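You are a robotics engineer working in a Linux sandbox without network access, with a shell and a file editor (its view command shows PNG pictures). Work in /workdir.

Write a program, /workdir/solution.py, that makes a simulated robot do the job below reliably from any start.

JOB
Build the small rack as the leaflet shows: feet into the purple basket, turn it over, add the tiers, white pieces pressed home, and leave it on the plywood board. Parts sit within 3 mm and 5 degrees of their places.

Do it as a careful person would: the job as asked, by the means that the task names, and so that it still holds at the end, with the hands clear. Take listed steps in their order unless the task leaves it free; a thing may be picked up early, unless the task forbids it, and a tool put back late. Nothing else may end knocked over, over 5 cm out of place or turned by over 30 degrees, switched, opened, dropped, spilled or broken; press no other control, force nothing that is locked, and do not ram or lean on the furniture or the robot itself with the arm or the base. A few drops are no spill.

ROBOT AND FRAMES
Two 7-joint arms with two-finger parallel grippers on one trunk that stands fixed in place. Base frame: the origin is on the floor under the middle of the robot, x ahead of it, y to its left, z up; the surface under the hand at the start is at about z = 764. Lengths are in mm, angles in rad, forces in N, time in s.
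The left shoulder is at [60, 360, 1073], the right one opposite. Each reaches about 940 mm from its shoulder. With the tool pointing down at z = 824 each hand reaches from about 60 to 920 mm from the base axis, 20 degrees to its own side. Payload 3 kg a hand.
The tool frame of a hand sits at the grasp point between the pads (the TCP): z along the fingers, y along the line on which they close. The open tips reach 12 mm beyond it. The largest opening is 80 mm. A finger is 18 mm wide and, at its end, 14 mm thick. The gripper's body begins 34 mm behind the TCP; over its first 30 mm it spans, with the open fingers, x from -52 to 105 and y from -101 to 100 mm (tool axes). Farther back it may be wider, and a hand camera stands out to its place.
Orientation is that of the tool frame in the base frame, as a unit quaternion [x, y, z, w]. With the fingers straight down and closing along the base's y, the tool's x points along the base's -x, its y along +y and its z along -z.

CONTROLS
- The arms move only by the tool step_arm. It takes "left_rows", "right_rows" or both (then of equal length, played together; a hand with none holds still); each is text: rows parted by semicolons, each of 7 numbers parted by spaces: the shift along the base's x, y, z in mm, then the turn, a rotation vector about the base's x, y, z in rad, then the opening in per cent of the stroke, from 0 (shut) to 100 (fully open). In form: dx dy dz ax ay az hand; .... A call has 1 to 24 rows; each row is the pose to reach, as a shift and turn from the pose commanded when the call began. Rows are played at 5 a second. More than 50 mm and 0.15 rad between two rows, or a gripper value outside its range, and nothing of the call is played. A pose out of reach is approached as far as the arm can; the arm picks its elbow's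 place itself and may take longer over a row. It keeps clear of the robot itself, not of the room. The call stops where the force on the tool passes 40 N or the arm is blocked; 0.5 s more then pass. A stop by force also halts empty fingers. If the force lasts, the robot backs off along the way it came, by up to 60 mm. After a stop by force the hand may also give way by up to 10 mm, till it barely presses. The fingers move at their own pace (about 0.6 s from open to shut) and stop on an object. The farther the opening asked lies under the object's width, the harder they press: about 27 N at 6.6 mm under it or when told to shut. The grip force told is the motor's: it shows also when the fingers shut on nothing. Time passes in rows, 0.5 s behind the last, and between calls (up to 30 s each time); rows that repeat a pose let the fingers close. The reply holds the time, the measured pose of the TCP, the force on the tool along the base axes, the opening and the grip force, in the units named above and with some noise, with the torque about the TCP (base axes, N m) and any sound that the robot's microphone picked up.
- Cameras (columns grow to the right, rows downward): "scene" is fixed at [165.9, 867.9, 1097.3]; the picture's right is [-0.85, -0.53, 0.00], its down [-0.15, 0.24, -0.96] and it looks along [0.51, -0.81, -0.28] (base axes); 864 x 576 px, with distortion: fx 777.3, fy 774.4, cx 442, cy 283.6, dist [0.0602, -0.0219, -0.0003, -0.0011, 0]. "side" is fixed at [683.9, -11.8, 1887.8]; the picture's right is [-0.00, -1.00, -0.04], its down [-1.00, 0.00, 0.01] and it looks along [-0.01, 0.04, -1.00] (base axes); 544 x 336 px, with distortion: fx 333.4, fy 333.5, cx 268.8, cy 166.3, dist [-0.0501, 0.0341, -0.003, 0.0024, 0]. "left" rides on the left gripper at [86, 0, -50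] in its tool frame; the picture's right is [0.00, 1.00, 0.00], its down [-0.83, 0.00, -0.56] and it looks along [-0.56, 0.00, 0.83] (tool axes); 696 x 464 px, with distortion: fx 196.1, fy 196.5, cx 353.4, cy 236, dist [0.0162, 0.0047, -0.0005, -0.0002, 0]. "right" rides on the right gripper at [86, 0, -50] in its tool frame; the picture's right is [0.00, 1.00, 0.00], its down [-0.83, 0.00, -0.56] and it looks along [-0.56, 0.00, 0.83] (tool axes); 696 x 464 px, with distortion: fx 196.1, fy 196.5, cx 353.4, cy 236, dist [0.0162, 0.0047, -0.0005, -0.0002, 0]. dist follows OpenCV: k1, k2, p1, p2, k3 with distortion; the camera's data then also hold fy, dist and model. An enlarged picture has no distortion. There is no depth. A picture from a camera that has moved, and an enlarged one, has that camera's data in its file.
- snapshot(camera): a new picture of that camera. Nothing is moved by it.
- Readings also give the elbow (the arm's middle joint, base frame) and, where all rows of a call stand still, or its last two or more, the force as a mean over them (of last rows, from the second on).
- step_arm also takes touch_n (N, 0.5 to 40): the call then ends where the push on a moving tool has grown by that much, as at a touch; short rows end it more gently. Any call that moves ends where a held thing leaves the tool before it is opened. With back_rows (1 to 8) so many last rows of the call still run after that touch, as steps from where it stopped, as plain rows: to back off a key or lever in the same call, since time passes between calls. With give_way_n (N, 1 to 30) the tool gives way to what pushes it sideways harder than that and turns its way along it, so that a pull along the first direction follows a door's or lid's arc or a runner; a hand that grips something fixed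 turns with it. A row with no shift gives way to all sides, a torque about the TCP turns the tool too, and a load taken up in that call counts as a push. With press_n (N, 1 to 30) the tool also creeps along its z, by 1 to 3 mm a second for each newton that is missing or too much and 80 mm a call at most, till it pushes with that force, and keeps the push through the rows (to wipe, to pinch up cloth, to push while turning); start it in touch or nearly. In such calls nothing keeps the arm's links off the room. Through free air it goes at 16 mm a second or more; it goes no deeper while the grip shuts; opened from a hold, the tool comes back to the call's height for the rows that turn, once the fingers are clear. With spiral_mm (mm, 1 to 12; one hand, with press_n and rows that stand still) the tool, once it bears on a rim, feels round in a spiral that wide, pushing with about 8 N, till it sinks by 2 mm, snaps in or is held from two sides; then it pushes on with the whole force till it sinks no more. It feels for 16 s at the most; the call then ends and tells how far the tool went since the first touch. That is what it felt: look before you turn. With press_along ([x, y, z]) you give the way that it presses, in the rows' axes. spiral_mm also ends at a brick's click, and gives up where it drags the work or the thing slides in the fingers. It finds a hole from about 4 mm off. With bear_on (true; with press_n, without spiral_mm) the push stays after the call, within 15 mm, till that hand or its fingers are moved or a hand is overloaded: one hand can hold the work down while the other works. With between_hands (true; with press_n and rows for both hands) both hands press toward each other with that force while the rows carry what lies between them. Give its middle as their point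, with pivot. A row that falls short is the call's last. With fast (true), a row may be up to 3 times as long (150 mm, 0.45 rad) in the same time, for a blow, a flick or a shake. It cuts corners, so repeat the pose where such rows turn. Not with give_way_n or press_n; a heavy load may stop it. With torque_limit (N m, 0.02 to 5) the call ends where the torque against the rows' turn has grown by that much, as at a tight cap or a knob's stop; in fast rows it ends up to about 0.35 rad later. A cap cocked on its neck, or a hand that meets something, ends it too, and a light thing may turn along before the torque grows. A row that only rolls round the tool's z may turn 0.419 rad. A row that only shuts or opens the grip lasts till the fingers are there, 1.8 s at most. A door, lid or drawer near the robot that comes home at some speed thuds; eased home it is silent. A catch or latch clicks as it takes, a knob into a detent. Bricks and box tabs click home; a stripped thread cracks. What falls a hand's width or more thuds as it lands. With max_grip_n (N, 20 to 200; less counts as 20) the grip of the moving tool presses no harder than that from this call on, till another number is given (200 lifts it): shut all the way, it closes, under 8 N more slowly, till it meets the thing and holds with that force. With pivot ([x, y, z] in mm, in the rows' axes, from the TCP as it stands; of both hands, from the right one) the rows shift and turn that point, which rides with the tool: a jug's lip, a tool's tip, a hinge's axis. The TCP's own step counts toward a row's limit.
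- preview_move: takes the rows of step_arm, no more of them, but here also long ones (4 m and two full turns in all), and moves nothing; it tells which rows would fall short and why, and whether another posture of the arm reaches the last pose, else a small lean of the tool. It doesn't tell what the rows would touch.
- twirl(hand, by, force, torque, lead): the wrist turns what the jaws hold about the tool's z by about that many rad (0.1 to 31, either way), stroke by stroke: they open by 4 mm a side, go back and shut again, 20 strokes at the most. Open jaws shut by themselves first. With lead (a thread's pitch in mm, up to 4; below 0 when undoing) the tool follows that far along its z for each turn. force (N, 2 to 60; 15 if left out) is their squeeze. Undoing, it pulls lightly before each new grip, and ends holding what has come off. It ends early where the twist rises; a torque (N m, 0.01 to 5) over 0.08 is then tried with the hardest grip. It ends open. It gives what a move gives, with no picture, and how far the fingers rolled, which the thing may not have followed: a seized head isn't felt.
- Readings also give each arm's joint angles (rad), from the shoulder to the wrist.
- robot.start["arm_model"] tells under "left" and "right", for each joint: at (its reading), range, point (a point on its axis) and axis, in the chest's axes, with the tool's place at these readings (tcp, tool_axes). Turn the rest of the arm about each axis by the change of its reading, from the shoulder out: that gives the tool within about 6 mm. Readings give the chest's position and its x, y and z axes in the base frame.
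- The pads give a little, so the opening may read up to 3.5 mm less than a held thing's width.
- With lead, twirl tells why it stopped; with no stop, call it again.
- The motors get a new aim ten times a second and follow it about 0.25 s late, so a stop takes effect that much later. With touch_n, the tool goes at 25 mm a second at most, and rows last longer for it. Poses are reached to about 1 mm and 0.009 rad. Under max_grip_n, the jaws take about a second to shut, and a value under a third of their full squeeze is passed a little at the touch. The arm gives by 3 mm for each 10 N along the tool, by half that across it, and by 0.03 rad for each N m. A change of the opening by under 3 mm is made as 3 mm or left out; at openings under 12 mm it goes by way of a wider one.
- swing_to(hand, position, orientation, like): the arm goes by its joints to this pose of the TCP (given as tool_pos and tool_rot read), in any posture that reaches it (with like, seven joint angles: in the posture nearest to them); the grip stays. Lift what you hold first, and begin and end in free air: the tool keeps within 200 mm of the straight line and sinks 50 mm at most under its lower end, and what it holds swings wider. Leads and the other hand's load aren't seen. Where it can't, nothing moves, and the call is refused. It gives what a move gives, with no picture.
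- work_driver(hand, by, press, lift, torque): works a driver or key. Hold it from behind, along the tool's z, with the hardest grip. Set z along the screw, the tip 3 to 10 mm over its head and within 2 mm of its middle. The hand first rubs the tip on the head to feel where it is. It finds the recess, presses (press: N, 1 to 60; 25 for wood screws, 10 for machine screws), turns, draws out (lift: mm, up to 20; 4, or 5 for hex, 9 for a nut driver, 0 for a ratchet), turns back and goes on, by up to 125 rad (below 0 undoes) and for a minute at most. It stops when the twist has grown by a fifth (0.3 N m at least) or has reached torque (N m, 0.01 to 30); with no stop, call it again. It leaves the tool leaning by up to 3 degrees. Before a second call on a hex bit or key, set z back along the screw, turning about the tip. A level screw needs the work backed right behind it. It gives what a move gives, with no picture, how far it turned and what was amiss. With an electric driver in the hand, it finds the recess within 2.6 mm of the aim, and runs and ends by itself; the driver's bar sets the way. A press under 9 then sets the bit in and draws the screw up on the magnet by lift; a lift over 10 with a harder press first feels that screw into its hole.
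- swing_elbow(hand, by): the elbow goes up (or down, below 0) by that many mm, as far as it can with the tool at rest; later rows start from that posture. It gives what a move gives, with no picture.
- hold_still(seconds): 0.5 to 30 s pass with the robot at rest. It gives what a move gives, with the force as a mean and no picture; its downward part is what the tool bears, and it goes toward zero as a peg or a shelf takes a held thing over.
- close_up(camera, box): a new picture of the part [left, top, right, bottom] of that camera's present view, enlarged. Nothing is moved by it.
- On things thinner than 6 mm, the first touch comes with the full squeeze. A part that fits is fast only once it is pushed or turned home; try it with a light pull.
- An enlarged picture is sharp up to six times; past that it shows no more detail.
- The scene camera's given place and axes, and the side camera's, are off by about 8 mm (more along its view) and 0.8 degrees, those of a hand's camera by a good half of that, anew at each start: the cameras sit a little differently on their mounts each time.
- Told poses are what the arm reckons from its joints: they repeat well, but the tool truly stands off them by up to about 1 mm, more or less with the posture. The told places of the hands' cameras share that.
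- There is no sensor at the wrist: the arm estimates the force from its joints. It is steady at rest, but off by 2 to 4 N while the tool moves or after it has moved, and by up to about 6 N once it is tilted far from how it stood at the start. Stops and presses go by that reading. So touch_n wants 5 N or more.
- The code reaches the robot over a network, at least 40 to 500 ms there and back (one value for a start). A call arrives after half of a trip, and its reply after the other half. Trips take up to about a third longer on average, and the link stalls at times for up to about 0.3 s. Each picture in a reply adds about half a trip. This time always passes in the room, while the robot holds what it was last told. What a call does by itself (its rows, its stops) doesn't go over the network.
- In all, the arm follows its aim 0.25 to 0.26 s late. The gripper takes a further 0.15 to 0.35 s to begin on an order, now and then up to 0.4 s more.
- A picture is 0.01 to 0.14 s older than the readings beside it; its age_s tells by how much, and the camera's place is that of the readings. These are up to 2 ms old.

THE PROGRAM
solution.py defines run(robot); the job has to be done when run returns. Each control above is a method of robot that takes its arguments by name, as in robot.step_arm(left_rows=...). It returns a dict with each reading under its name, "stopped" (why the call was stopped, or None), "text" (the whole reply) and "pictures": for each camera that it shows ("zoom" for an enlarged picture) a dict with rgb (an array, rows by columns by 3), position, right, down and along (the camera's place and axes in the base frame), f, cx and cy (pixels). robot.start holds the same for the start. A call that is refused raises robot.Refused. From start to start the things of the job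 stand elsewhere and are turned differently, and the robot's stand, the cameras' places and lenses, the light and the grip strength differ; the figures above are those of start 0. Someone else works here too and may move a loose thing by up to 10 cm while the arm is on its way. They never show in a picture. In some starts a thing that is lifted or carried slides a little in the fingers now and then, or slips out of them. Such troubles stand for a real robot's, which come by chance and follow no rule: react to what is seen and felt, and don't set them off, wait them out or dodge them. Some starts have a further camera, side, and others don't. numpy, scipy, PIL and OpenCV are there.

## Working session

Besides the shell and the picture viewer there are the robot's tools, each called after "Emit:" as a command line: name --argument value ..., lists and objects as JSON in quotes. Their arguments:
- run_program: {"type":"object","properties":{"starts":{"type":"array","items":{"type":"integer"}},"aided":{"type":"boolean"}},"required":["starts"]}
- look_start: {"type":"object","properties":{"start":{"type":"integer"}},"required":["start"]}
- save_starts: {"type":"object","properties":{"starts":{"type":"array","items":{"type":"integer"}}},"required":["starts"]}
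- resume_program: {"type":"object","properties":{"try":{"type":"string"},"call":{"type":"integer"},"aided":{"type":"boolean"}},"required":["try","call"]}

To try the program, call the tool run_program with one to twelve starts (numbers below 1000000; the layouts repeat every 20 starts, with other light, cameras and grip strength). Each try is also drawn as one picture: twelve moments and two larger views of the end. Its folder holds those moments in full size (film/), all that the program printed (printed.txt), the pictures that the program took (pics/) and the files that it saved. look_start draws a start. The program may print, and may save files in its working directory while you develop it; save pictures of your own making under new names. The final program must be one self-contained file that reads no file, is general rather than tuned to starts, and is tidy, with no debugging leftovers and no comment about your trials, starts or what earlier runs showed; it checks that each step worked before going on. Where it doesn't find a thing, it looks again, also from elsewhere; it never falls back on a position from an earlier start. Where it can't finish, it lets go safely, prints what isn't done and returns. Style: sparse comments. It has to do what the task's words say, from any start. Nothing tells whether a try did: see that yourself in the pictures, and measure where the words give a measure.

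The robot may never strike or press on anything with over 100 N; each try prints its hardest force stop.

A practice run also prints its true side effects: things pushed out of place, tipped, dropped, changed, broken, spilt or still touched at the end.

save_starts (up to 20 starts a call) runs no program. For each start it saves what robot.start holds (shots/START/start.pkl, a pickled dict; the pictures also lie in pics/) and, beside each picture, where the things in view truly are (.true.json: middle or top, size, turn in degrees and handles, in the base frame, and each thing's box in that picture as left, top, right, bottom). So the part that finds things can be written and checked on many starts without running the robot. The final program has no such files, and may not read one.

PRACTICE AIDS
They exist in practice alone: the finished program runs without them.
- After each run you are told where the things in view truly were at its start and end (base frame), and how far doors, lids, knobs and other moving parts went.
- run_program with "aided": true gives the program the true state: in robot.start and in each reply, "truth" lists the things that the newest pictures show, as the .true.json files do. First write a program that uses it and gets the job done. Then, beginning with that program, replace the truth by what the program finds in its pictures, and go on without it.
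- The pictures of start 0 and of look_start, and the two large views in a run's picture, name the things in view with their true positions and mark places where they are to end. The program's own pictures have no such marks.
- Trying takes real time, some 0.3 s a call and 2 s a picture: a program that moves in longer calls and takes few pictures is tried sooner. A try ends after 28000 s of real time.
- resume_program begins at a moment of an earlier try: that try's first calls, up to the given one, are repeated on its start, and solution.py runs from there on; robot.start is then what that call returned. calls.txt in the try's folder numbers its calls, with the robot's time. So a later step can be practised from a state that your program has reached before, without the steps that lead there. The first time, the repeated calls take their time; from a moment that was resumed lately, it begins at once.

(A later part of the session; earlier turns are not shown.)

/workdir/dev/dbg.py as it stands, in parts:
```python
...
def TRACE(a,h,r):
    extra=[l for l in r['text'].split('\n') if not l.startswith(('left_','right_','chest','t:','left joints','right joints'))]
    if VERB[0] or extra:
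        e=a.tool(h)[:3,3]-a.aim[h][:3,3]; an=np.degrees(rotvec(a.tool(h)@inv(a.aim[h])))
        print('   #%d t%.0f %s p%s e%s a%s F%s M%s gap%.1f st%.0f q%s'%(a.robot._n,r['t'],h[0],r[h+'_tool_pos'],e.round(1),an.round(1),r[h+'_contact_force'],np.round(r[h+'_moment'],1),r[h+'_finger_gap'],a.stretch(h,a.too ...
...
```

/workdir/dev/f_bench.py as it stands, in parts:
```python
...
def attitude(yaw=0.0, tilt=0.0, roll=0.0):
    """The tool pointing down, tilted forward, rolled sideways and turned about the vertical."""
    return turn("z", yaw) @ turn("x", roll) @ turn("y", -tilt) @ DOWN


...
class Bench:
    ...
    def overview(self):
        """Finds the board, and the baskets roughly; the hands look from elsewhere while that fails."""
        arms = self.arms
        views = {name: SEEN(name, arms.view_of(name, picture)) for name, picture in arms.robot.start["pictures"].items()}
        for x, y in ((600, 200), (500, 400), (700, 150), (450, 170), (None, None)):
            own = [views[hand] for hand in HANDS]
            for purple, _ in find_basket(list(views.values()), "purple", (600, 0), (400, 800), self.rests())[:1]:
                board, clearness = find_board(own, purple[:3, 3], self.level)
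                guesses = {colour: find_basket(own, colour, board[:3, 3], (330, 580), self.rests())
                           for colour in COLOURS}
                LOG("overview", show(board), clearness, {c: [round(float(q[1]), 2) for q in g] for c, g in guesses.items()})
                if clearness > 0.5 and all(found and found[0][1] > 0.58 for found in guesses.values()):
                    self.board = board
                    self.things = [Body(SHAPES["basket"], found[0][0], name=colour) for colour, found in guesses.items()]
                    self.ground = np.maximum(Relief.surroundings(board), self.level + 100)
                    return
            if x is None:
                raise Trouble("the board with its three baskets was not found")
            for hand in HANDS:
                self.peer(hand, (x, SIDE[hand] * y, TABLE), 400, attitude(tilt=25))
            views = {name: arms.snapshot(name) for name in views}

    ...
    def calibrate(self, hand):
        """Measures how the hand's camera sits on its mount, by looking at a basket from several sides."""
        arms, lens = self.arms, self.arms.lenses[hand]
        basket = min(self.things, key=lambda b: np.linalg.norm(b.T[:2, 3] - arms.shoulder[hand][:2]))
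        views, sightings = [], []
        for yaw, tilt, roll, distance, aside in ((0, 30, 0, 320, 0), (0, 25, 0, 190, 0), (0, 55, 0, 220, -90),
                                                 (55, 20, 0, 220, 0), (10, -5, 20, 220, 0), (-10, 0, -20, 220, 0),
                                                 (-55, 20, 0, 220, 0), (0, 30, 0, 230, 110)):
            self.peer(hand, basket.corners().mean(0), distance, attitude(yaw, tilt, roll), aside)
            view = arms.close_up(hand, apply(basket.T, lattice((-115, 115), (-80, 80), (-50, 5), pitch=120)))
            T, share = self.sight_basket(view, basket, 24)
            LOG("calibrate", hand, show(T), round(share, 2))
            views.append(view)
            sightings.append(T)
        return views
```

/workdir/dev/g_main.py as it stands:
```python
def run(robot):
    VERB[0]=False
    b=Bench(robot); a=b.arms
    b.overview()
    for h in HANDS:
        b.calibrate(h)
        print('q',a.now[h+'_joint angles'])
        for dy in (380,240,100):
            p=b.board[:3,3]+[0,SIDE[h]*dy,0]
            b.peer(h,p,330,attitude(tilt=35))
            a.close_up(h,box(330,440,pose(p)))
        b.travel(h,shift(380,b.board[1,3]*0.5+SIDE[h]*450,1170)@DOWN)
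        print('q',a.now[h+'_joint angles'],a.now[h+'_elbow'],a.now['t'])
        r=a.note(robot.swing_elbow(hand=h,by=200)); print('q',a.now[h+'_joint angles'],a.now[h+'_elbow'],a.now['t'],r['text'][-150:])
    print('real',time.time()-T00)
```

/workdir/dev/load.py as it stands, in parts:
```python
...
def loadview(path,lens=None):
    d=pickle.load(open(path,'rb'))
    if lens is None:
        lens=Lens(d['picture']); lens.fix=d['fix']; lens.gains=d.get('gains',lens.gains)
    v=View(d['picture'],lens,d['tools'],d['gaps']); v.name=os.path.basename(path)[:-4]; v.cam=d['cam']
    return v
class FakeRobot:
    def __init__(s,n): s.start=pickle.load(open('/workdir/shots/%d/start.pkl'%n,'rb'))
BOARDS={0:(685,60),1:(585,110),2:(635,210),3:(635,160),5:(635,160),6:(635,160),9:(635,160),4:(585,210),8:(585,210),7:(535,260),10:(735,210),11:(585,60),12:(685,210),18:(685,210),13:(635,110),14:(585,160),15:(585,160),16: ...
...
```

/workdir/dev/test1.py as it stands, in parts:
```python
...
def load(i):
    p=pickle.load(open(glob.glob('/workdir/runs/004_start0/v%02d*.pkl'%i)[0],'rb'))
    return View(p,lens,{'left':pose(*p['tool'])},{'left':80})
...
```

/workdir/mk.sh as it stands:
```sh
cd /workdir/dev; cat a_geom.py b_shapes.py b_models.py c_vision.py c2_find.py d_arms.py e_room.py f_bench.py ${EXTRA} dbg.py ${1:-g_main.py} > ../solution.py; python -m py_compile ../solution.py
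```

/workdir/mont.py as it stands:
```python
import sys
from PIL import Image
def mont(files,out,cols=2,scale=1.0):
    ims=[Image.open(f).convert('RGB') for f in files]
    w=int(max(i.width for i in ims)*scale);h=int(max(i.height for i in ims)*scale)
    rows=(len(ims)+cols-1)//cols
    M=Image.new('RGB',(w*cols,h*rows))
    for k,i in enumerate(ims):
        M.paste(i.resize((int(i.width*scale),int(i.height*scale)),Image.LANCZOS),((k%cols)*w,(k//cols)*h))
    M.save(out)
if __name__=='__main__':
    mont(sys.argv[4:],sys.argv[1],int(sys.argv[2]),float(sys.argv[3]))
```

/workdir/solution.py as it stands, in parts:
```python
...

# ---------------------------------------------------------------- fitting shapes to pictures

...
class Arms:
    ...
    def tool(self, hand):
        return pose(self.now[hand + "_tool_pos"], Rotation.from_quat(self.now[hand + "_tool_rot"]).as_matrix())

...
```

Emit:
run_program --starts '[27,30,28,31]'

```text
start 27: the program crashed; ended at 0 s after 0 calls; force stops 0; side effects: none; picture: runs/008_start27/film.png
truly, at the start (base frame, mm): plywood board top [535.0, 260.0, 772.0], turned -90.0 degrees; purple basket middle [555.0, 260.0, 795.0], turned -90.0 degrees; small pink basket middle [447.0, 535.0, 795.0], turned -90.0 degrees; small blue basket middle [447.0, -15.0, 795.0], turned -90.0 degrees; small foot panel middle [615.0, 435.0, 801.0], turned -90.0 degrees; small foot panel middle [615.0, 85.0, 801.0], turned -90.0 degrees; small side panel middle [615.0, 555.0, 821.0], turned -90.0 degrees; small side panel middle [615.0, -35.0, 821.0], turned -90.0 degrees; small side panel middle [615.0, 615.0, 821.0], turned -90.0 degrees; small side panel middle [615.0, -95.0, 821.0], turned -90.0 degrees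; arched handle middle [615.0, 495.0, 800.0], turned -90.0 degrees; arched handle middle [615.0, 25.0, 800.0], turned -90.0 degrees; right tool box catch middle [738.0, -427.0, 896.0], turned to 0.0 degrees (shut 0.0, open 100.0); rack parts board middle [535.0, 260.0, 774.0], turned -90.0 degrees; rubber mallet middle [760.0, -250.0, 793.0], turned 6.0 degrees; spray bottle trigger middle [1067.0, -316.0, 989.0], turned to -0.0 degrees (shut 0.0, open 20.0)
truly, at the end (base frame, mm): plywood board top [535.0, 260.0, 772.0], turned -90.0 degrees; purple basket middle [555.0, 260.0, 795.0], turned -90.0 degrees; small pink basket middle [447.0, 535.0, 795.0], turned -90.0 degrees; small blue basket middle [447.0, -15.0, 795.0], turned -90.0 degrees; small foot panel middle [615.0, 435.0, 801.0], turned -90.0 degrees; small foot panel middle [615.0, 85.0, 801.0], turned -90.0 degrees; small side panel middle [615.0, 555.0, 821.0], turned -90.0 degrees; small side panel middle [615.0, -35.0, 821.0], turned -90.0 degrees; small side panel middle [615.0, 615.0, 821.0], turned -90.0 degrees; small side panel middle [615.0, -95.0, 821.0], turned -90.0 degrees; arched handle middle [615.0, 495.0, 800.0], turned -90.0 degrees; arched handle middle [615.0, 25.0, 800.0], turned -90.0 degrees; right tool box catch middle [738.0, -427.0, 896.0], turned to 0.0 degrees (shut 0.0, open 100.0); rack parts board middle [535.0, 260.0, 774.0], turned -90.0 degrees; rubber mallet middle [760.0, -250.0, 793.0], turned 6.0 degrees; spray bottle trigger middle [1067.0, -316.0, 989.0], turned to -0.0 degrees (shut 0.0, open 20.0)
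truly, parts that move: right tool box catch turns from 0 (shut) to 100 (open) degrees: 0 at the start, 0 to 0 on the way, 0 at the end; spray bottle trigger turns from 0 (shut) to 20 (open) degrees: -0 at the start, -0 to -0 on the way, -0 at the end
overview [541.0 271.0 772.0 | 90.0 0.0 0.0] 0.75 {'purple': [0.8, 0.57, 0.39], 'pink': [0.77, 0.44, 0.35], 'blue': [0.87, 0.41]}
Traceback (most recent call last):
  File "solution.py", line 912, in run
    b.calibrate(h)
    ~~~~~~~~~~~^^^
  File "solution.py", line 873, in calibrate
    self.peer(hand, basket.corners().mean(0), distance, attitude(yaw, tilt, roll), aside)
    ~~~~~~~~~^^^^^^^^^^^^^^^^^^^^^^^^^^^^^^^^^^^^^^^^^^^^^^^^^^^^^^^^^^^^^^^^^^^^^^^^^^^^
  File "solution.py", line 825, in peer
    self.travel(hand, T)
    ~~~~~~~~~~~^^^^^^^^^
  File "solution.py", line 814, in travel
    self.arms.move(hand, *route(self.arms.aim[hand], goal, self.outline(hand), self.relief(20)))
                          ~~~~~^^^^^^^^^^^^^^^^^^^^^^^^^^^^^^^^^^^^^^^^^^^^^^^^^^^^^^^^^^^^^^^^
  File "solution.py", line 762, in route
    return path[(lift[0] == 0):] + [goal] * bool(lift[-1] > 0)
           ~~~~^^^^^^^^^^^^^^^^^
TypeError: slice indices must be integers or None or have an __index__ method

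start 30: the program crashed; ended at 0 s after 0 calls; force stops 0; side effects: none; picture: runs/008_start30/film.png
truly, at the start (base frame, mm): plywood board top [735.0, 210.0, 772.0], turned -90.0 degrees; purple basket middle [755.0, 210.0, 795.0], turned -90.0 degrees; small pink basket middle [647.0, 485.0, 795.0], turned -90.0 degrees; small blue basket middle [647.0, -65.0, 795.0], turned -90.0 degrees; small foot panel middle [815.0, 385.0, 801.0], turned -90.0 degrees; small foot panel middle [815.0, 35.0, 801.0], turned -90.0 degrees; small side panel middle [815.0, 505.0, 821.0], turned -90.0 degrees; small side panel middle [815.0, -85.0, 821.0], turned -90.0 degrees; small side panel middle [815.0, 565.0, 821.0], turned -90.0 degrees; small side panel middle [815.0, -145.0, 821.0], turned -90.0 degrees; arched handle middle [815.0, 445.0, 800.0], turned -90.0 degrees; arched handle middle [815.0, -25.0, 800.0], turned -90.0 degrees; rack parts board middle [735.0, 210.0, 774.0], turned -90.0 degrees
truly, at the end (base frame, mm): plywood board top [735.0, 210.0, 772.0], turned -90.0 degrees; purple basket middle [755.0, 210.0, 795.0], turned -90.0 degrees; small pink basket middle [647.0, 485.0, 795.0], turned -90.0 degrees; small blue basket middle [647.0, -65.0, 795.0], turned -90.0 degrees; small foot panel middle [815.0, 385.0, 801.0], turned -90.0 degrees; small foot panel middle [815.0, 35.0, 801.0], turned -90.0 degrees; small side panel middle [815.0, 505.0, 821.0], turned -90.0 degrees; small side panel middle [815.0, -85.0, 821.0], turned -90.0 degrees; small side panel middle [815.0, 565.0, 821.0], turned -90.0 degrees; small side panel middle [815.0, -145.0, 821.0], turned -90.0 degrees; arched handle middle [815.0, 445.0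, 800.0], turned -90.0 degrees; arched handle middle [815.0, -25.0, 800.0], turned -90.0 degrees; rack parts board middle [735.0, 210.0, 774.0], turned -90.0 degrees
overview [728.0 207.0 772.0 | 90.0 0.0 0.0] 0.76 {'purple': [0.91, 0.46, 0.44], 'pink': [0.9, 0.52, 0.44], 'blue': [0.92, 0.47, 0.32]}
Traceback (most recent call last):
  File "solution.py", line 912, in run
    b.calibrate(h)
    ~~~~~~~~~~~^^^
  File "solution.py", line 873, in calibrate
    self.peer(hand, basket.corners().mean(0), distance, attitude(yaw, tilt, roll), aside)
    ~~~~~~~~~^^^^^^^^^^^^^^^^^^^^^^^^^^^^^^^^^^^^^^^^^^^^^^^^^^^^^^^^^^^^^^^^^^^^^^^^^^^^
  File "solution.py", line 825, in peer
    self.travel(hand, T)
    ~~~~~~~~~~~^^^^^^^^^
  File "solution.py", line 814, in travel
    self.arms.move(hand, *route(self.arms.aim[hand], goal, self.outline(hand), self.relief(20)))
                          ~~~~~^^^^^^^^^^^^^^^^^^^^^^^^^^^^^^^^^^^^^^^^^^^^^^^^^^^^^^^^^^^^^^^^
  File "solution.py", line 762, in route
    return path[(lift[0] == 0):] + [goal] * bool(lift[-1] > 0)
           ~~~~^^^^^^^^^^^^^^^^^
TypeError: slice indices must be integers or None or have an __index__ method

start 28: the program crashed; ended at 0 s after 0 calls; force stops 0; side effects: none; picture: runs/008_start28/film.png
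truly, at the start (base frame, mm): plywood board top [585.0, 210.0, 772.0], turned -90.0 degrees; purple basket middle [605.0, 210.0, 795.0], turned -90.0 degrees; small pink basket middle [497.0, 485.0, 795.0], turned -90.0 degrees; small blue basket middle [497.0, -65.0, 795.0], turned -90.0 degrees; small foot panel middle [665.0, 385.0, 801.0], turned -90.0 degrees; small foot panel middle [665.0, 35.0, 801.0], turned -90.0 degrees; small side panel middle [665.0, 505.0, 821.0], turned -90.0 degrees; small side panel middle [665.0, -85.0, 821.0], turned -90.0 degrees; small side panel middle [665.0, 565.0, 821.0], turned -90.0 degrees; small side panel middle [665.0, -145.0, 821.0], turned -90.0 degrees; arched handle middle [665.0, 445.0, 800.0], turned -90.0 degrees; arched handle middle [665.0, -25.0, 800.0], turned -90.0 degrees; rack parts board middle [585.0, 210.0, 774.0], turned -90.0 degrees; right tool box catch middle [788.0, -477.0, 896.0], turned to 0.0 degrees (shut 0.0, open 100.0); rack leaflet middle [890.0, 308.0, 897.0], turned -86.0 degrees
truly, at the end (base frame, mm): plywood board top [585.0, 210.0, 772.0], turned -90.0 degrees; purple basket middle [605.0, 210.0, 795.0], turned -90.0 degrees; small pink basket middle [497.0, 485.0, 795.0], turned -90.0 degrees; small blue basket middle [497.0, -65.0, 795.0], turned -90.0 degrees; small foot panel middle [665.0, 385.0, 801.0], turned -90.0 degrees; small foot panel middle [665.0, 35.0, 801.0], turned -90.0 degrees; small side panel middle [665.0, 505.0, 821.0], turned -90.0 degrees; small side panel middle [665.0, -85.0, 821.0], turned -90.0 degrees; small side panel middle [665.0, 565.0, 821.0], turned -90.0 degrees; small side panel middle [665.0, -145.0, 821.0], turned -90.0 degrees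; arched handle middle [665.0, 445.0, 800.0], turned -90.0 degrees; arched handle middle [665.0, -25.0, 800.0], turned -90.0 degrees; rack parts board middle [585.0, 210.0, 774.0], turned -90.0 degrees; right tool box catch middle [788.0, -477.0, 896.0], turned to 0.0 degrees (shut 0.0, open 100.0); rack leaflet middle [890.0, 308.0, 897.0], turned -86.0 degrees
truly, parts that move: right tool box catch turns from 0 (shut) to 100 (open) degrees: 0 at the start, 0 to 0 on the way, 0 at the end
overview [586.0 203.0 772.0 | 90.0 0.0 0.0] 0.76 {'purple': [0.88, 0.52, 0.46], 'pink': [0.85, 0.45, 0.36], 'blue': [0.64, 0.41]}
Traceback (most recent call last):
  File "solution.py", line 912, in run
    b.calibrate(h)
    ~~~~~~~~~~~^^^
  File "solution.py", line 873, in calibrate
    self.peer(hand, basket.corners().mean(0), distance, attitude(yaw, tilt, roll), aside)
    ~~~~~~~~~^^^^^^^^^^^^^^^^^^^^^^^^^^^^^^^^^^^^^^^^^^^^^^^^^^^^^^^^^^^^^^^^^^^^^^^^^^^^
  File "solution.py", line 825, in peer
    self.travel(hand, T)
    ~~~~~~~~~~~^^^^^^^^^
  File "solution.py", line 814, in travel
    self.arms.move(hand, *route(self.arms.aim[hand], goal, self.outline(hand), self.relief(20)))
                          ~~~~~^^^^^^^^^^^^^^^^^^^^^^^^^^^^^^^^^^^^^^^^^^^^^^^^^^^^^^^^^^^^^^^^
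  File "solution.py", line 762, in route
    return path[(lift[0] == 0):] + [goal] * bool(lift[-1] > 0)
           ~~~~^^^^^^^^^^^^^^^^^
TypeError: slice indices must be integers or None or have an __index__ method

start 31: the program crashed; ended at 0 s after 0 calls; force stops 0; side effects: none; picture: runs/008_start31/film.png
truly, at the start (base frame, mm): plywood board top [585.0, 60.0, 772.0], turned -90.0 degrees; purple basket middle [605.0, 60.0, 795.0], turned -90.0 degrees; small pink basket middle [497.0, 335.0, 795.0], turned -90.0 degrees; small blue basket middle [497.0, -215.0, 795.0], turned -90.0 degrees; small foot panel middle [665.0, 235.0, 801.0], turned -90.0 degrees; small foot panel middle [665.0, -115.0, 801.0], turned -90.0 degrees; small side panel middle [665.0, 355.0, 821.0], turned -90.0 degrees; small side panel middle [665.0, -235.0, 821.0], turned -90.0 degrees; small side panel middle [665.0, 415.0, 821.0], turned -90.0 degrees; small side panel middle [665.0, -295.0, 821.0], turned -90.0 degrees; arched handle middle [665.0, 295.0, 800.0], turned -90.0 degrees; arched handle middle [665.0, -175.0, 800.0], turned -90.0 degrees; rack parts board middle [585.0, 60.0, 774.0], turned -90.0 degrees; right tool box catch middle [788.0, -627.0, 896.0], turned to 0.0 degrees (shut 0.0, open 100.0); rack leaflet middle [916.0, -57.0, 897.0], turned -90.0 degrees; rubber mallet middle [810.0, -450.0, 793.0], turned 6.0 degrees
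truly, at the end (base frame, mm): plywood board top [585.0, 60.0, 772.0], turned -90.0 degrees; purple basket middle [605.0, 60.0, 795.0], turned -90.0 degrees; small pink basket middle [497.0, 335.0, 795.0], turned -90.0 degrees; small blue basket middle [497.0, -215.0, 795.0], turned -90.0 degrees; small foot panel middle [665.0, 235.0, 801.0], turned -90.0 degrees; small foot panel middle [665.0, -115.0, 801.0], turned -90.0 degrees; small side panel middle [665.0, 355.0, 821.0], turned -90.0 degrees; small side panel middle [665.0, -235.0, 821.0], turned -90.0 degrees; small side panel middle [665.0, 415.0, 821.0], turned -90.0 degrees; small side panel middle [665.0, -295.0, 821.0], turned -90.0 degrees; arched handle middle [665.0, 295.0, 800.0], turned -90.0 degrees; arched handle middle [665.0, -175.0, 800.0], turned -90.0 degrees; rack parts board middle [585.0, 60.0, 774.0], turned -90.0 degrees; right tool box catch middle [788.0, -627.0, 896.0], turned to 0.0 degrees (shut 0.0, open 100.0); rack leaflet middle [916.0, -57.0, 897.0], turned -90.0 degrees; rubber mallet middle [810.0, -450.0, 793.0], turned 6.0 degrees
truly, parts that move: right tool box catch turns from 0 (shut) to 100 (open) degrees: 0 at the start, 0 to 0 on the way, 0 at the end
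overview [577.0 44.0 772.0 | 90.0 0.0 0.0] 0.73 {'purple': [0.88, 0.5, 0.46], 'pink': [0.81, 0.51, 0.38], 'blue': [0.74, 0.46, 0.38]}
Traceback (most recent call last):
  File "solution.py", line 912, in run
    b.calibrate(h)
    ~~~~~~~~~~~^^^
  File "solution.py", line 873, in calibrate
    self.peer(hand, basket.corners().mean(0), distance, attitude(yaw, tilt, roll), aside)
    ~~~~~~~~~^^^^^^^^^^^^^^^^^^^^^^^^^^^^^^^^^^^^^^^^^^^^^^^^^^^^^^^^^^^^^^^^^^^^^^^^^^^^
  File "solution.py", line 825, in peer
    self.travel(hand, T)
    ~~~~~~~~~~~^^^^^^^^^
  File "solution.py", line 814, in travel
    self.arms.move(hand, *route(self.arms.aim[hand], goal, self.outline(hand), self.relief(20)))
                          ~~~~~^^^^^^^^^^^^^^^^^^^^^^^^^^^^^^^^^^^^^^^^^^^^^^^^^^^^^^^^^^^^^^^^
  File "solution.py", line 762, in route
    return path[(lift[0] == 0):] + [goal] * bool(lift[-1] > 0)
           ~~~~^^^^^^^^^^^^^^^^^
TypeError: slice indices must be integers or None or have an __index__ method
```

```bash
cd /workdir; sed -i 's/return path\[(lift\[0\] == 0):\] + \[goal\] \* bool(lift\[-1\] > 0)/return path[0 if lift[0] else 1:] + ([goal] if lift[-1] else [])/' dev/e_room.py; sh mk.sh
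cat > dev/mock.py <<'E'
import pickle,sys,runpy,numpy as np,os
from scipy.spatial.transform import Rotation as Ro
class Robot:
    class Refused(Exception): pass
    def __init__(s,n):
        s.start=pickle.load(open('/workdir/shots/%d/start.pkl'%n,'rb')); s.now={k:v for k,v in s.start.items() if k!='pictures'}; s._n=0
    def rep(s): s._n+=1; return dict(s.now,text='',stopped=None,pictures={})
    def step_arm(s,**k):
        for h in ('left','right'):
            if h+'_rows' in k:
                r=np.array([[float(x) for x in q.split()] for q in k[h+'_rows'].split(';')]); assert len(r)<=24
                s.now[h+'_tool_pos']=list(np.array(s.now[h+'_tool_pos'])+r[-1,:3]); s.now[h+'_tool_rot']=list((Ro.from_rotvec(r[-1,3:6])*Ro.from_quat(s.now[h+'_tool_rot'])).as_quat())
        return s.rep()
    def swing_elbow(s,**k): return s.rep()
    def snapshot(s,camera): return dict(s.rep(),pictures={camera:s.start['pictures'][camera]})
    def close_up(s,camera,box): return dict(s.rep(),pictures={'zoom':s.start['pictures'][camera]})
os.makedirs('/workdir/tmp/mock',exist_ok=True); os.chdir('/workdir/tmp/mock')
runpy.run_path('/workdir/solution.py')['run'](Robot(int(sys.argv[1])))
E
python dev/mock.py 7 2>&1 | tail -8
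```

```text
q [0.246, 0.145, 0.08, 1.984, -0.014, 1.012, 0.333]
   #41 t0 r p[np.float64(328.7900000000001), np.float64(-121.34), np.float64(919.6700000000001)] e[-0. -0. -0.] a[-0. -0. -0.] F[0.0, 0.0, 0.0] M[0. 0. 0.] gap80.1 st199 q[ 0.2  0.1  0.1  2.  -0.   1.   0.3] ['']
   #43 t0 r p[np.float64(328.7900000000001), np.float64(18.659999999999997), np.float64(919.6700000000001)] e[-0. -0. -0.] a[-0. -0. -0.] F[0.0, 0.0, 0.0] M[0. 0. 0.] gap80.1 st321 q[ 0.2  0.1  0.1  2.  -0.   1.   0.3] ['']
   #45 t0 r p[np.float64(328.7900000000001), np.float64(158.66), np.float64(919.6700000000001)] e[-0. -0. -0.] a[-0. -0. -0.] F[0.0, 0.0, 0.0] M[0. 0. 0.] gap80.1 st453 q[ 0.2  0.1  0.1  2.  -0.   1.   0.3] ['']
   #47 t0 r p[np.float64(379.99000000000007), np.float64(-321.02), np.float64(1169.99)] e[-0. -0. -0.] a[-0.  0. -0.] F[0.0, 0.0, 0.0] M[0. 0. 0.] gap80.1 st384 q[ 0.2  0.1  0.1  2.  -0.   1.   0.3] ['']
q [0.246, 0.145, 0.08, 1.984, -0.014, 1.012, 0.333] [181.8, -322.9, 1373.8] 0.0
q [0.246, 0.145, 0.08, 1.984, -0.014, 1.012, 0.333] [181.8, -322.9, 1373.8] 0.0 
real 8.903177738189697
```

```bash
cd /workdir; python - <<'E'
p='/workdir/dev/f_bench.py'; s=open(p).read()
a=s.index("((0, 30, 0, 320, 0)"); b=s.index(":\n",s.index("(0, 30, 0, 230, 110)"))
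s=s[:a]+'''((0, -10, 0, 330, 0), (0, -5, 0, 200, 0), (0, 12, 0, 250, -90),
                                                 (55, -5, 0, 230, 0), (15, -25, 20, 230, 0), (-15, -25, -20, 230, 0),
                                                 (-55, -5, 0, 230, 0), (0, 0, 0, 240, 110))'''+s[b:]
s=s.replace("400, attitude(tilt=25))","400, attitude(tilt=-10))")
open(p,'w').write(s)
p='/workdir/dev/g_main.py'; s=open(p).read()
s=s.replace("attitude(tilt=35)","attitude(tilt=-15)"); open(p,'w').write(s)
p='/workdir/dev/dbg.py'; s=open(p).read()
s=s.replace("if not l.startswith(","if l and not l.startswith("); open(p,'w').write(s)
E
sh mk.sh; python dev/mock.py 7 2>&1 | tail -3
```

```text
q [0.246, 0.145, 0.08, 1.984, -0.014, 1.012, 0.333] [181.8, -322.9, 1373.8] 0.0
q [0.246, 0.145, 0.08, 1.984, -0.014, 1.012, 0.333] [181.8, -322.9, 1373.8] 0.0 
real 8.598896503448486
```

Emit:
run_program --starts '[27,30,28]'

```text
start 27: the program ran to its end; ended at 63 s after 48 calls; force stops 0; side effects: none; picture: runs/009_start27/film.png
truly, at the start (base frame, mm): plywood board top [535.0, 260.0, 772.0], turned -90.0 degrees; purple basket middle [555.0, 260.0, 795.0], turned -90.0 degrees; small pink basket middle [447.0, 535.0, 795.0], turned -90.0 degrees; small blue basket middle [447.0, -15.0, 795.0], turned -90.0 degrees; small foot panel middle [615.0, 435.0, 801.0], turned -90.0 degrees; small foot panel middle [615.0, 85.0, 801.0], turned -90.0 degrees; small side panel middle [615.0, 555.0, 821.0], turned -90.0 degrees; small side panel middle [615.0, -35.0, 821.0], turned -90.0 degrees; small side panel middle [615.0, 615.0, 821.0], turned -90.0 degrees; small side panel middle [615.0, -95.0, 821.0], turned -90.0 degrees; arched handle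 middle [615.0, 495.0, 800.0], turned -90.0 degrees; arched handle middle [615.0, 25.0, 800.0], turned -90.0 degrees; right tool box catch middle [738.0, -427.0, 896.0], turned to 0.0 degrees (shut 0.0, open 100.0); rack parts board middle [535.0, 260.0, 774.0], turned -90.0 degrees; rubber mallet middle [760.0, -250.0, 793.0], turned 6.0 degrees; spray bottle trigger middle [1067.0, -316.0, 989.0], turned to -0.0 degrees (shut 0.0, open 20.0)
truly, at the end (base frame, mm): plywood board top [535.0, 260.0, 772.0], turned -90.0 degrees; purple basket middle [555.0, 260.0, 795.0], turned -90.0 degrees; small pink basket middle [447.0, 535.0, 795.0], turned -90.0 degrees; small blue basket middle [447.0, -15.0, 795.0], turned -90.0 degrees; small foot panel middle [615.0, 435.0, 801.0], turned -90.0 degrees; small foot panel middle [615.0, 85.0, 801.0], turned -90.0 degrees; small side panel middle [615.0, 555.0, 821.0], turned -90.0 degrees; small side panel middle [615.0, -35.0, 821.0], turned -90.0 degrees; small side panel middle [615.0, 615.0, 821.0], turned -90.0 degrees; small side panel middle [615.0, -95.0, 821.0], turned -90.0 degrees; arched handle middle [615.0, 495.0, 800.0], turned -90.0 degrees; arched handle middle [615.0, 25.0, 800.0], turned -90.0 degrees
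truly, parts that move: right tool box catch turns from 0 (shut) to 100 (open) degrees: 0 at the start, 0 to 0 on the way, 0 at the end; spray bottle trigger turns from 0 (shut) to 20 (open) degrees: -0 at the start, -0 to -0 on the way, -0 at the end; left tool box catch turns from 0 (shut) to 100 (open) degrees: 0 at the start, 0 to 0 on the way, 0 at the end
overview [541.0 271.0 772.0 | 90.0 0.0 0.0] 0.75 {'purple': [0.8, 0.57, 0.39], 'pink': [0.77, 0.44, 0.35], 'blue': [0.87, 0.41]}
calibrate left [451.0 541.3 821.1 | 89.8 -0.6 -0.3] 0.79
calibrate left [449.7 540.3 821.0 | 89.8 -0.5 -0.4] 0.75
calibrate left [449.8 540.1 822.0 | 89.9 -0.4 -0.3] 0.75
calibrate left [444.6 540.3 822.4 | 89.7 0.4 -0.1] 0.74
calibrate left [449.2 540.5 821.1 | 89.6 -0.4 -0.1] 0.86
calibrate left [452.4 539.5 817.8 | 89.9 -0.5 -0.5] 0.72
calibrate left [462.2 535.9 781.9 | 89.9 -0.1 179.0] 0.54
calibrate left [449.7 540.3 820.0 | 89.9 -0.7 -0.3] 0.62
q [0.782, -0.915, -1.44, 2.436, -1.026, 1.162, 0.005]
q [0.78, -1.115, -0.883, 2.264, -0.78, 1.733, 0.129] [-81.2, 588.9, 1259.1] 33.2
q [-0.264, -0.557, -0.281, 2.337, -0.15, 1.346, -0.469] [-41.9, 356.0, 1382.9] 35.3 right_elbow: [209.8, -319.0, 1360.1]
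chest position: [0.2, -0.2, 1073.0]
chest axes: [[1.0, -0.0001, 0.0], [0.0001, 1.0, 0.0001], [0.0, -0.0001, 1.0]]
calibrate right [449.1 -17.3 809.3 | 89.7 0.1 0.2] 0.67
calibrate right [449.7 -16.6 809.9 | 89.6 0.1 0.1] 0.68
calibrate right [453.1 -16.7 810.3 | 89.5 0.1 0.2] 0.74
calibrate right [447.4 -14.9 813.7 | 89.3 1.8 -0.7] 0.56
calibrate right [446.1 -13.0 809.0 | 89.8 0.4 0.1] 0.79
calibrate right [446.2 -20.1 810.1 | 89.7 0.3 0.1] 0.65
calibrate right [446.0 -16.9 812.2 | 89.6 0.2 0.2] 0.56
calibrate right [449.7 -16.4 810.0 | 89.6 -0.0 0.2] 0.6
q [0.81, 0.234, 0.131, 2.089, -0.04, 0.819, 0.963]
q [0.473, -0.785, -0.244, 2.492, -0.171, 1.421, 0.321] [-79.9, -453.9, 1353.0] 61.9
q [0.222, -0.759, -0.059, 2.496, -0.04, 1.405, 0.182] [-93.0, -399.0, 1359.0] 63.0 proached as far as the arm can: row 1
chest position: [0.2, 0.1, 1073.0]
chest axes: [[1.0, 0.0, -0.0001], [0.0, 1.0, -0.0001], [0.0001, 0.0001, 1.0]]
real 65.72092747688293

start 30: the program ran to its end; ended at 84 s after 48 calls; force stops 0; side effects: none; picture: runs/009_start30/film.png
truly, at the start (base frame, mm): plywood board top [735.0, 210.0, 772.0], turned -90.0 degrees; purple basket middle [755.0, 210.0, 795.0], turned -90.0 degrees; small pink basket middle [647.0, 485.0, 795.0], turned -90.0 degrees; small blue basket middle [647.0, -65.0, 795.0], turned -90.0 degrees; small foot panel middle [815.0, 385.0, 801.0], turned -90.0 degrees; small foot panel middle [815.0, 35.0, 801.0], turned -90.0 degrees; small side panel middle [815.0, 505.0, 821.0], turned -90.0 degrees; small side panel middle [815.0, -85.0, 821.0], turned -90.0 degrees; small side panel middle [815.0, 565.0, 821.0], turned -90.0 degrees; small side panel middle [815.0, -145.0, 821.0], turned -90.0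 degrees; arched handle middle [815.0, 445.0, 800.0], turned -90.0 degrees; arched handle middle [815.0, -25.0, 800.0], turned -90.0 degrees; rack parts board middle [735.0, 210.0, 774.0], turned -90.0 degrees
truly, at the end (base frame, mm): plywood board top [735.0, 210.0, 772.0], turned -90.0 degrees; purple basket middle [755.0, 210.0, 795.0], turned -90.0 degrees; small pink basket middle [647.0, 485.0, 795.0], turned -90.0 degrees; small blue basket middle [647.0, -65.0, 795.0], turned -90.0 degrees; small foot panel middle [815.0, 385.0, 801.0], turned -90.0 degrees; small foot panel middle [815.0, 35.0, 801.0], turned -90.0 degrees; small side panel middle [815.0, 505.0, 821.0], turned -90.0 degrees; small side panel middle [815.0, -85.0, 821.0], turned -90.0 degrees; small side panel middle [815.0, 565.0, 821.0], turned -90.0 degrees; small side panel middle [815.0, -145.0, 821.0], turned -90.0 degrees; arched handle middle [815.0, 445.0, 800.0], turned -90.0 degrees; arched handle middle [815.0, -25.0, 800.0], turned -90.0 degrees
truly, parts that move: right tool box catch turns from 0 (shut) to 100 (open) degrees: 0 at the start, 0 to 0 on the way, 0 at the end
overview [728.0 207.0 772.0 | 90.0 0.0 0.0] 0.76 {'purple': [0.91, 0.46, 0.44], 'pink': [0.9, 0.52, 0.44], 'blue': [0.92, 0.47, 0.32]}
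calibrate left [642.7 484.7 822.6 | 90.1 0.2 0.1] 0.81
calibrate left [642.4 484.5 821.9 | 90.2 0.2 0.1] 0.76
calibrate left [641.6 485.0 819.8 | 90.1 0.3 -0.0] 0.74
calibrate left [644.6 480.9 821.4 | 90.2 0.2 -0.1] 0.85
calibrate left [644.4 482.2 822.9 | 90.2 0.3 -0.1] 0.91
calibrate left [644.6 487.4 822.9 | 90.2 0.0 0.1] 0.76
calibrate left [644.6 488.8 821.8 | 90.2 0.0 0.1] 0.74
calibrate left [642.6 484.9 821.7 | 90.2 0.1 -0.0] 0.62
q [-0.401, 0.251, -0.016, 2.063, 0.005, 0.826, -0.419]
q [-0.33, -0.6, -0.169, 2.382, -0.099, 1.351, -0.45] [-49.9, 337.0, 1380.1] 43.1
q [-0.33, -0.6, -0.169, 2.382, -0.099, 1.353, -0.45] [-49.9, 337.0, 1380.1] 44.4 .066, 0.305]
right_elbow: [104.8, -342.1, 1396.2]
chest position: [-0.0, -0.0, 1073.0]
chest axes: [[1.0, 0.0, 0.0], [0.0, 1.0, 0.0], [0.0, 0.0, 1.0]]
calibrate right [647.3 -66.4 819.3 | 90.3 0.4 -0.0] 0.74
calibrate right [646.8 -66.1 819.1 | 90.3 0.5 -0.1] 0.7
calibrate right [646.8 -65.9 817.8 | 90.1 0.6 -0.1] 0.74
calibrate right [649.0 -65.5 818.7 | 90.2 0.3 -0.4] 0.82
calibrate right [647.8 -65.9 817.9 | 90.4 0.4 -0.4] 0.8
calibrate right [646.5 -65.5 819.6 | 90.5 0.1 0.2] 0.66
calibrate right [655.2 -92.8 770.8 | 83.2 -0.8 -179.4] 0.44
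calibrate right [647.6 -65.8 820.1 | 90.3 0.4 -0.1] 0.6
q [0.555, 0.492, 0.098, 1.695, -0.052, 0.96, 0.672]
q [0.232, -0.777, -0.14, 2.501, -0.101, 1.414, 0.147] [-95.9, -408.9, 1355.9] 82.5
q [0.232, -0.777, -0.14, 2.501, -0.101, 1.415, 0.148] [-95.9, -408.9, 1355.9] 83.7 of reach, approached as far as the arm can: row 1
chest position: [-0.0, -0.0, 1073.0]
chest axes: [[1.0, 0.0, 0.0], [0.0, 1.0, 0.0], [0.0, 0.0, 1.0]]
real 80.02800130844116

start 28: the program ran to its end; ended at 64 s after 48 calls; force stops 0; side effects: none; picture: runs/009_start28/film.png
truly, at the start (base frame, mm): plywood board top [585.0, 210.0, 772.0], turned -90.0 degrees; purple basket middle [605.0, 210.0, 795.0], turned -90.0 degrees; small pink basket middle [497.0, 485.0, 795.0], turned -90.0 degrees; small blue basket middle [497.0, -65.0, 795.0], turned -90.0 degrees; small foot panel middle [665.0, 385.0, 801.0], turned -90.0 degrees; small foot panel middle [665.0, 35.0, 801.0], turned -90.0 degrees; small side panel middle [665.0, 505.0, 821.0], turned -90.0 degrees; small side panel middle [665.0, -85.0, 821.0], turned -90.0 degrees; small side panel middle [665.0, 565.0, 821.0], turned -90.0 degrees; small side panel middle [665.0, -145.0, 821.0], turned -90.0 degrees; arched handle middle [665.0, 445.0, 800.0], turned -90.0 degrees; arched handle middle [665.0, -25.0, 800.0], turned -90.0 degrees; rack parts board middle [585.0, 210.0, 774.0], turned -90.0 degrees; right tool box catch middle [788.0, -477.0, 896.0], turned to 0.0 degrees (shut 0.0, open 100.0); rack leaflet middle [890.0, 308.0, 897.0], turned -86.0 degrees
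truly, at the end (base frame, mm): plywood board top [585.0, 210.0, 772.0], turned -90.0 degrees; purple basket middle [605.0, 210.0, 795.0], turned -90.0 degrees; small pink basket middle [497.0, 485.0, 795.0], turned -90.0 degrees; small blue basket middle [497.0, -65.0, 795.0], turned -90.0 degrees; small foot panel middle [665.0, 385.0, 801.0], turned -90.0 degrees; small foot panel middle [665.0, 35.0, 801.0], turned -90.0 degrees; small side panel middle [665.0, 505.0, 821.0], turned -90.0 degrees; small side panel middle [665.0, -85.0, 821.0], turned -90.0 degrees; small side panel middle [665.0, 565.0, 821.0], turned -90.0 degrees; small side panel middle [665.0, -145.0, 821.0], turned -90.0 degrees; arched handle middle [665.0, 445.0, 800.0], turned -90.0 degrees; arched handle middle [665.0, -25.0, 800.0], turned -90.0 degrees
truly, parts that move: right tool box catch turns from 0 (shut) to 100 (open) degrees: 0 at the start, 0 to 0 on the way, 0 at the end
overview [586.0 203.0 772.0 | 90.0 0.0 0.0] 0.76 {'purple': [0.88, 0.52, 0.46], 'pink': [0.85, 0.45, 0.36], 'blue': [0.64, 0.41]}
calibrate left [501.0 486.1 817.7 | 91.2 0.4 -0.7] 0.78
calibrate left [499.1 486.1 817.1 | 91.1 0.5 -0.8] 0.75
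calibrate left [498.7 486.2 816.7 | 90.9 0.8 -0.8] 0.78
calibrate left [498.9 488.1 816.6 | 91.0 -0.3 -0.9] 0.79
calibrate left [498.8 487.0 816.4 | 90.9 0.1 -1.2] 0.85
calibrate left [499.3 484.6 816.1 | 91.4 0.1 -0.3] 0.76
calibrate left [498.9 483.7 816.7 | 91.2 0.9 0.0] 0.77
calibrate left [502.0 486.2 818.2 | 91.0 0.6 -0.8] 0.61
q [-0.438, -0.112, -0.093, 2.538, -0.014, 0.719, -0.518]
q [-0.321, -0.602, -0.173, 2.384, -0.099, 1.356, -0.447] [-50.9, 337.8, 1379.0] 33.9
q [-0.321, -0.602, -0.173, 2.384, -0.099, 1.356, -0.445] [-50.9, 337.8, 1379.0] 34.8 , 0.883, 0.312]
right_elbow: [98.9, -343.0, 1396.9]
chest position: [0.1, 0.0, 1072.7]
chest axes: [[1.0, 0.0, 0.0], [0.0, 1.0, 0.0], [0.0, 0.0, 1.0]]
calibrate right [496.4 -59.8 821.8 | 90.0 -0.3 -0.1] 0.72
calibrate right [495.9 -60.1 821.6 | 90.1 -0.3 -0.1] 0.69
calibrate right [495.0 -59.7 821.3 | 90.1 -0.2 -0.2] 0.74
calibrate right [493.7 -63.4 823.1 | 90.0 0.9 0.0] 0.67
calibrate right [496.5 -61.6 822.7 | 90.0 -0.2 -0.0] 0.81
calibrate right [498.2 -59.1 820.2 | 90.0 -0.3 -0.2] 0.7
calibrate right [499.7 -60.4 821.9 | 90.1 -0.3 -0.2] 0.6
calibrate right [496.1 -59.9 820.7 | 90.1 -0.3 -0.1] 0.62
q [0.728, 0.199, 0.082, 2.138, -0.021, 0.81, 0.826]
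q [0.391, -0.803, -0.26, 2.498, -0.187, 1.429, 0.232] [-91.1, -445.2, 1350.0] 63.2
q [0.223, -0.777, -0.138, 2.501, -0.096, 1.414, 0.138] [-96.8, -407.0, 1356.0] 64.3 ach, approached as far as the arm can: row 1
chest position: [0.1, 0.1, 1072.7]
chest axes: [[1.0, 0.0, 0.0], [0.0, 1.0, -0.0001], [0.0, 0.0001, 1.0]]
real 64.14538502693176
```

```bash
cd /workdir; python mont.py tmp/m.png 3 0.75 runs/009_start27/pics/*zoom*.png 2>/dev/null; ls runs/009_start27/pics | head -30 | tr '\n' ' '; ls runs/009_start27/*.pkl | xargs -n1 basename | tr '\n' ' '; python - <<'E'
exec(open('/workdir/dev/load.py').read())
fs=sorted(glob.glob('/workdir/runs/009_start27/v*.pkl'))
ims=[cv2.resize(loadview(f).picture['rgb'][...,::-1],(522,348)) for f in fs[4:15]]+[cv2.resize(loadview(fs[-2]).picture['rgb'][...,::-1],(522,348))]
cv2.imwrite('/workdir/tmp/m.png',np.vstack([np.hstack(ims[k:k+3]) for k in range(0,12,3)]))
E
```

```text
000_left.json 000_left.png 000_right.json 000_right.png 000_scene.json 000_scene.png 000_side.json 000_side.png 003_zoom.json 003_zoom.png 005_zoom.json 005_zoom.png 008_zoom.json 008_zoom.png 010_zoom.json 010_zoom.png 012_zoom.json 012_zoom.png 015_zoom.json 015_zoom.png 017_zoom.json 017_zoom.png 019_zoom.json 019_zoom.png 022_zoom.json 022_zoom.png 024_zoom.json 024_zoom.png 026_zoom.json 026_zoom.png v001_scene.pkl v002_right.pkl v003_left.pkl v004_side.pkl v005_left.pkl v006_left.pkl v007_left.pkl v008_left.pkl v009_left.pkl v010_left.pkl v011_left.pkl v012_left.pkl v013_left.pkl v014_left.pkl v015_left.pkl v016_right.pkl v017_right.pkl v018_right.pkl v019_right.pkl v020_right.pkl v021_right.pkl v022_right.pkl v023_right.pkl v024_right.pkl v025_right.pkl v026_right.pkl 
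```

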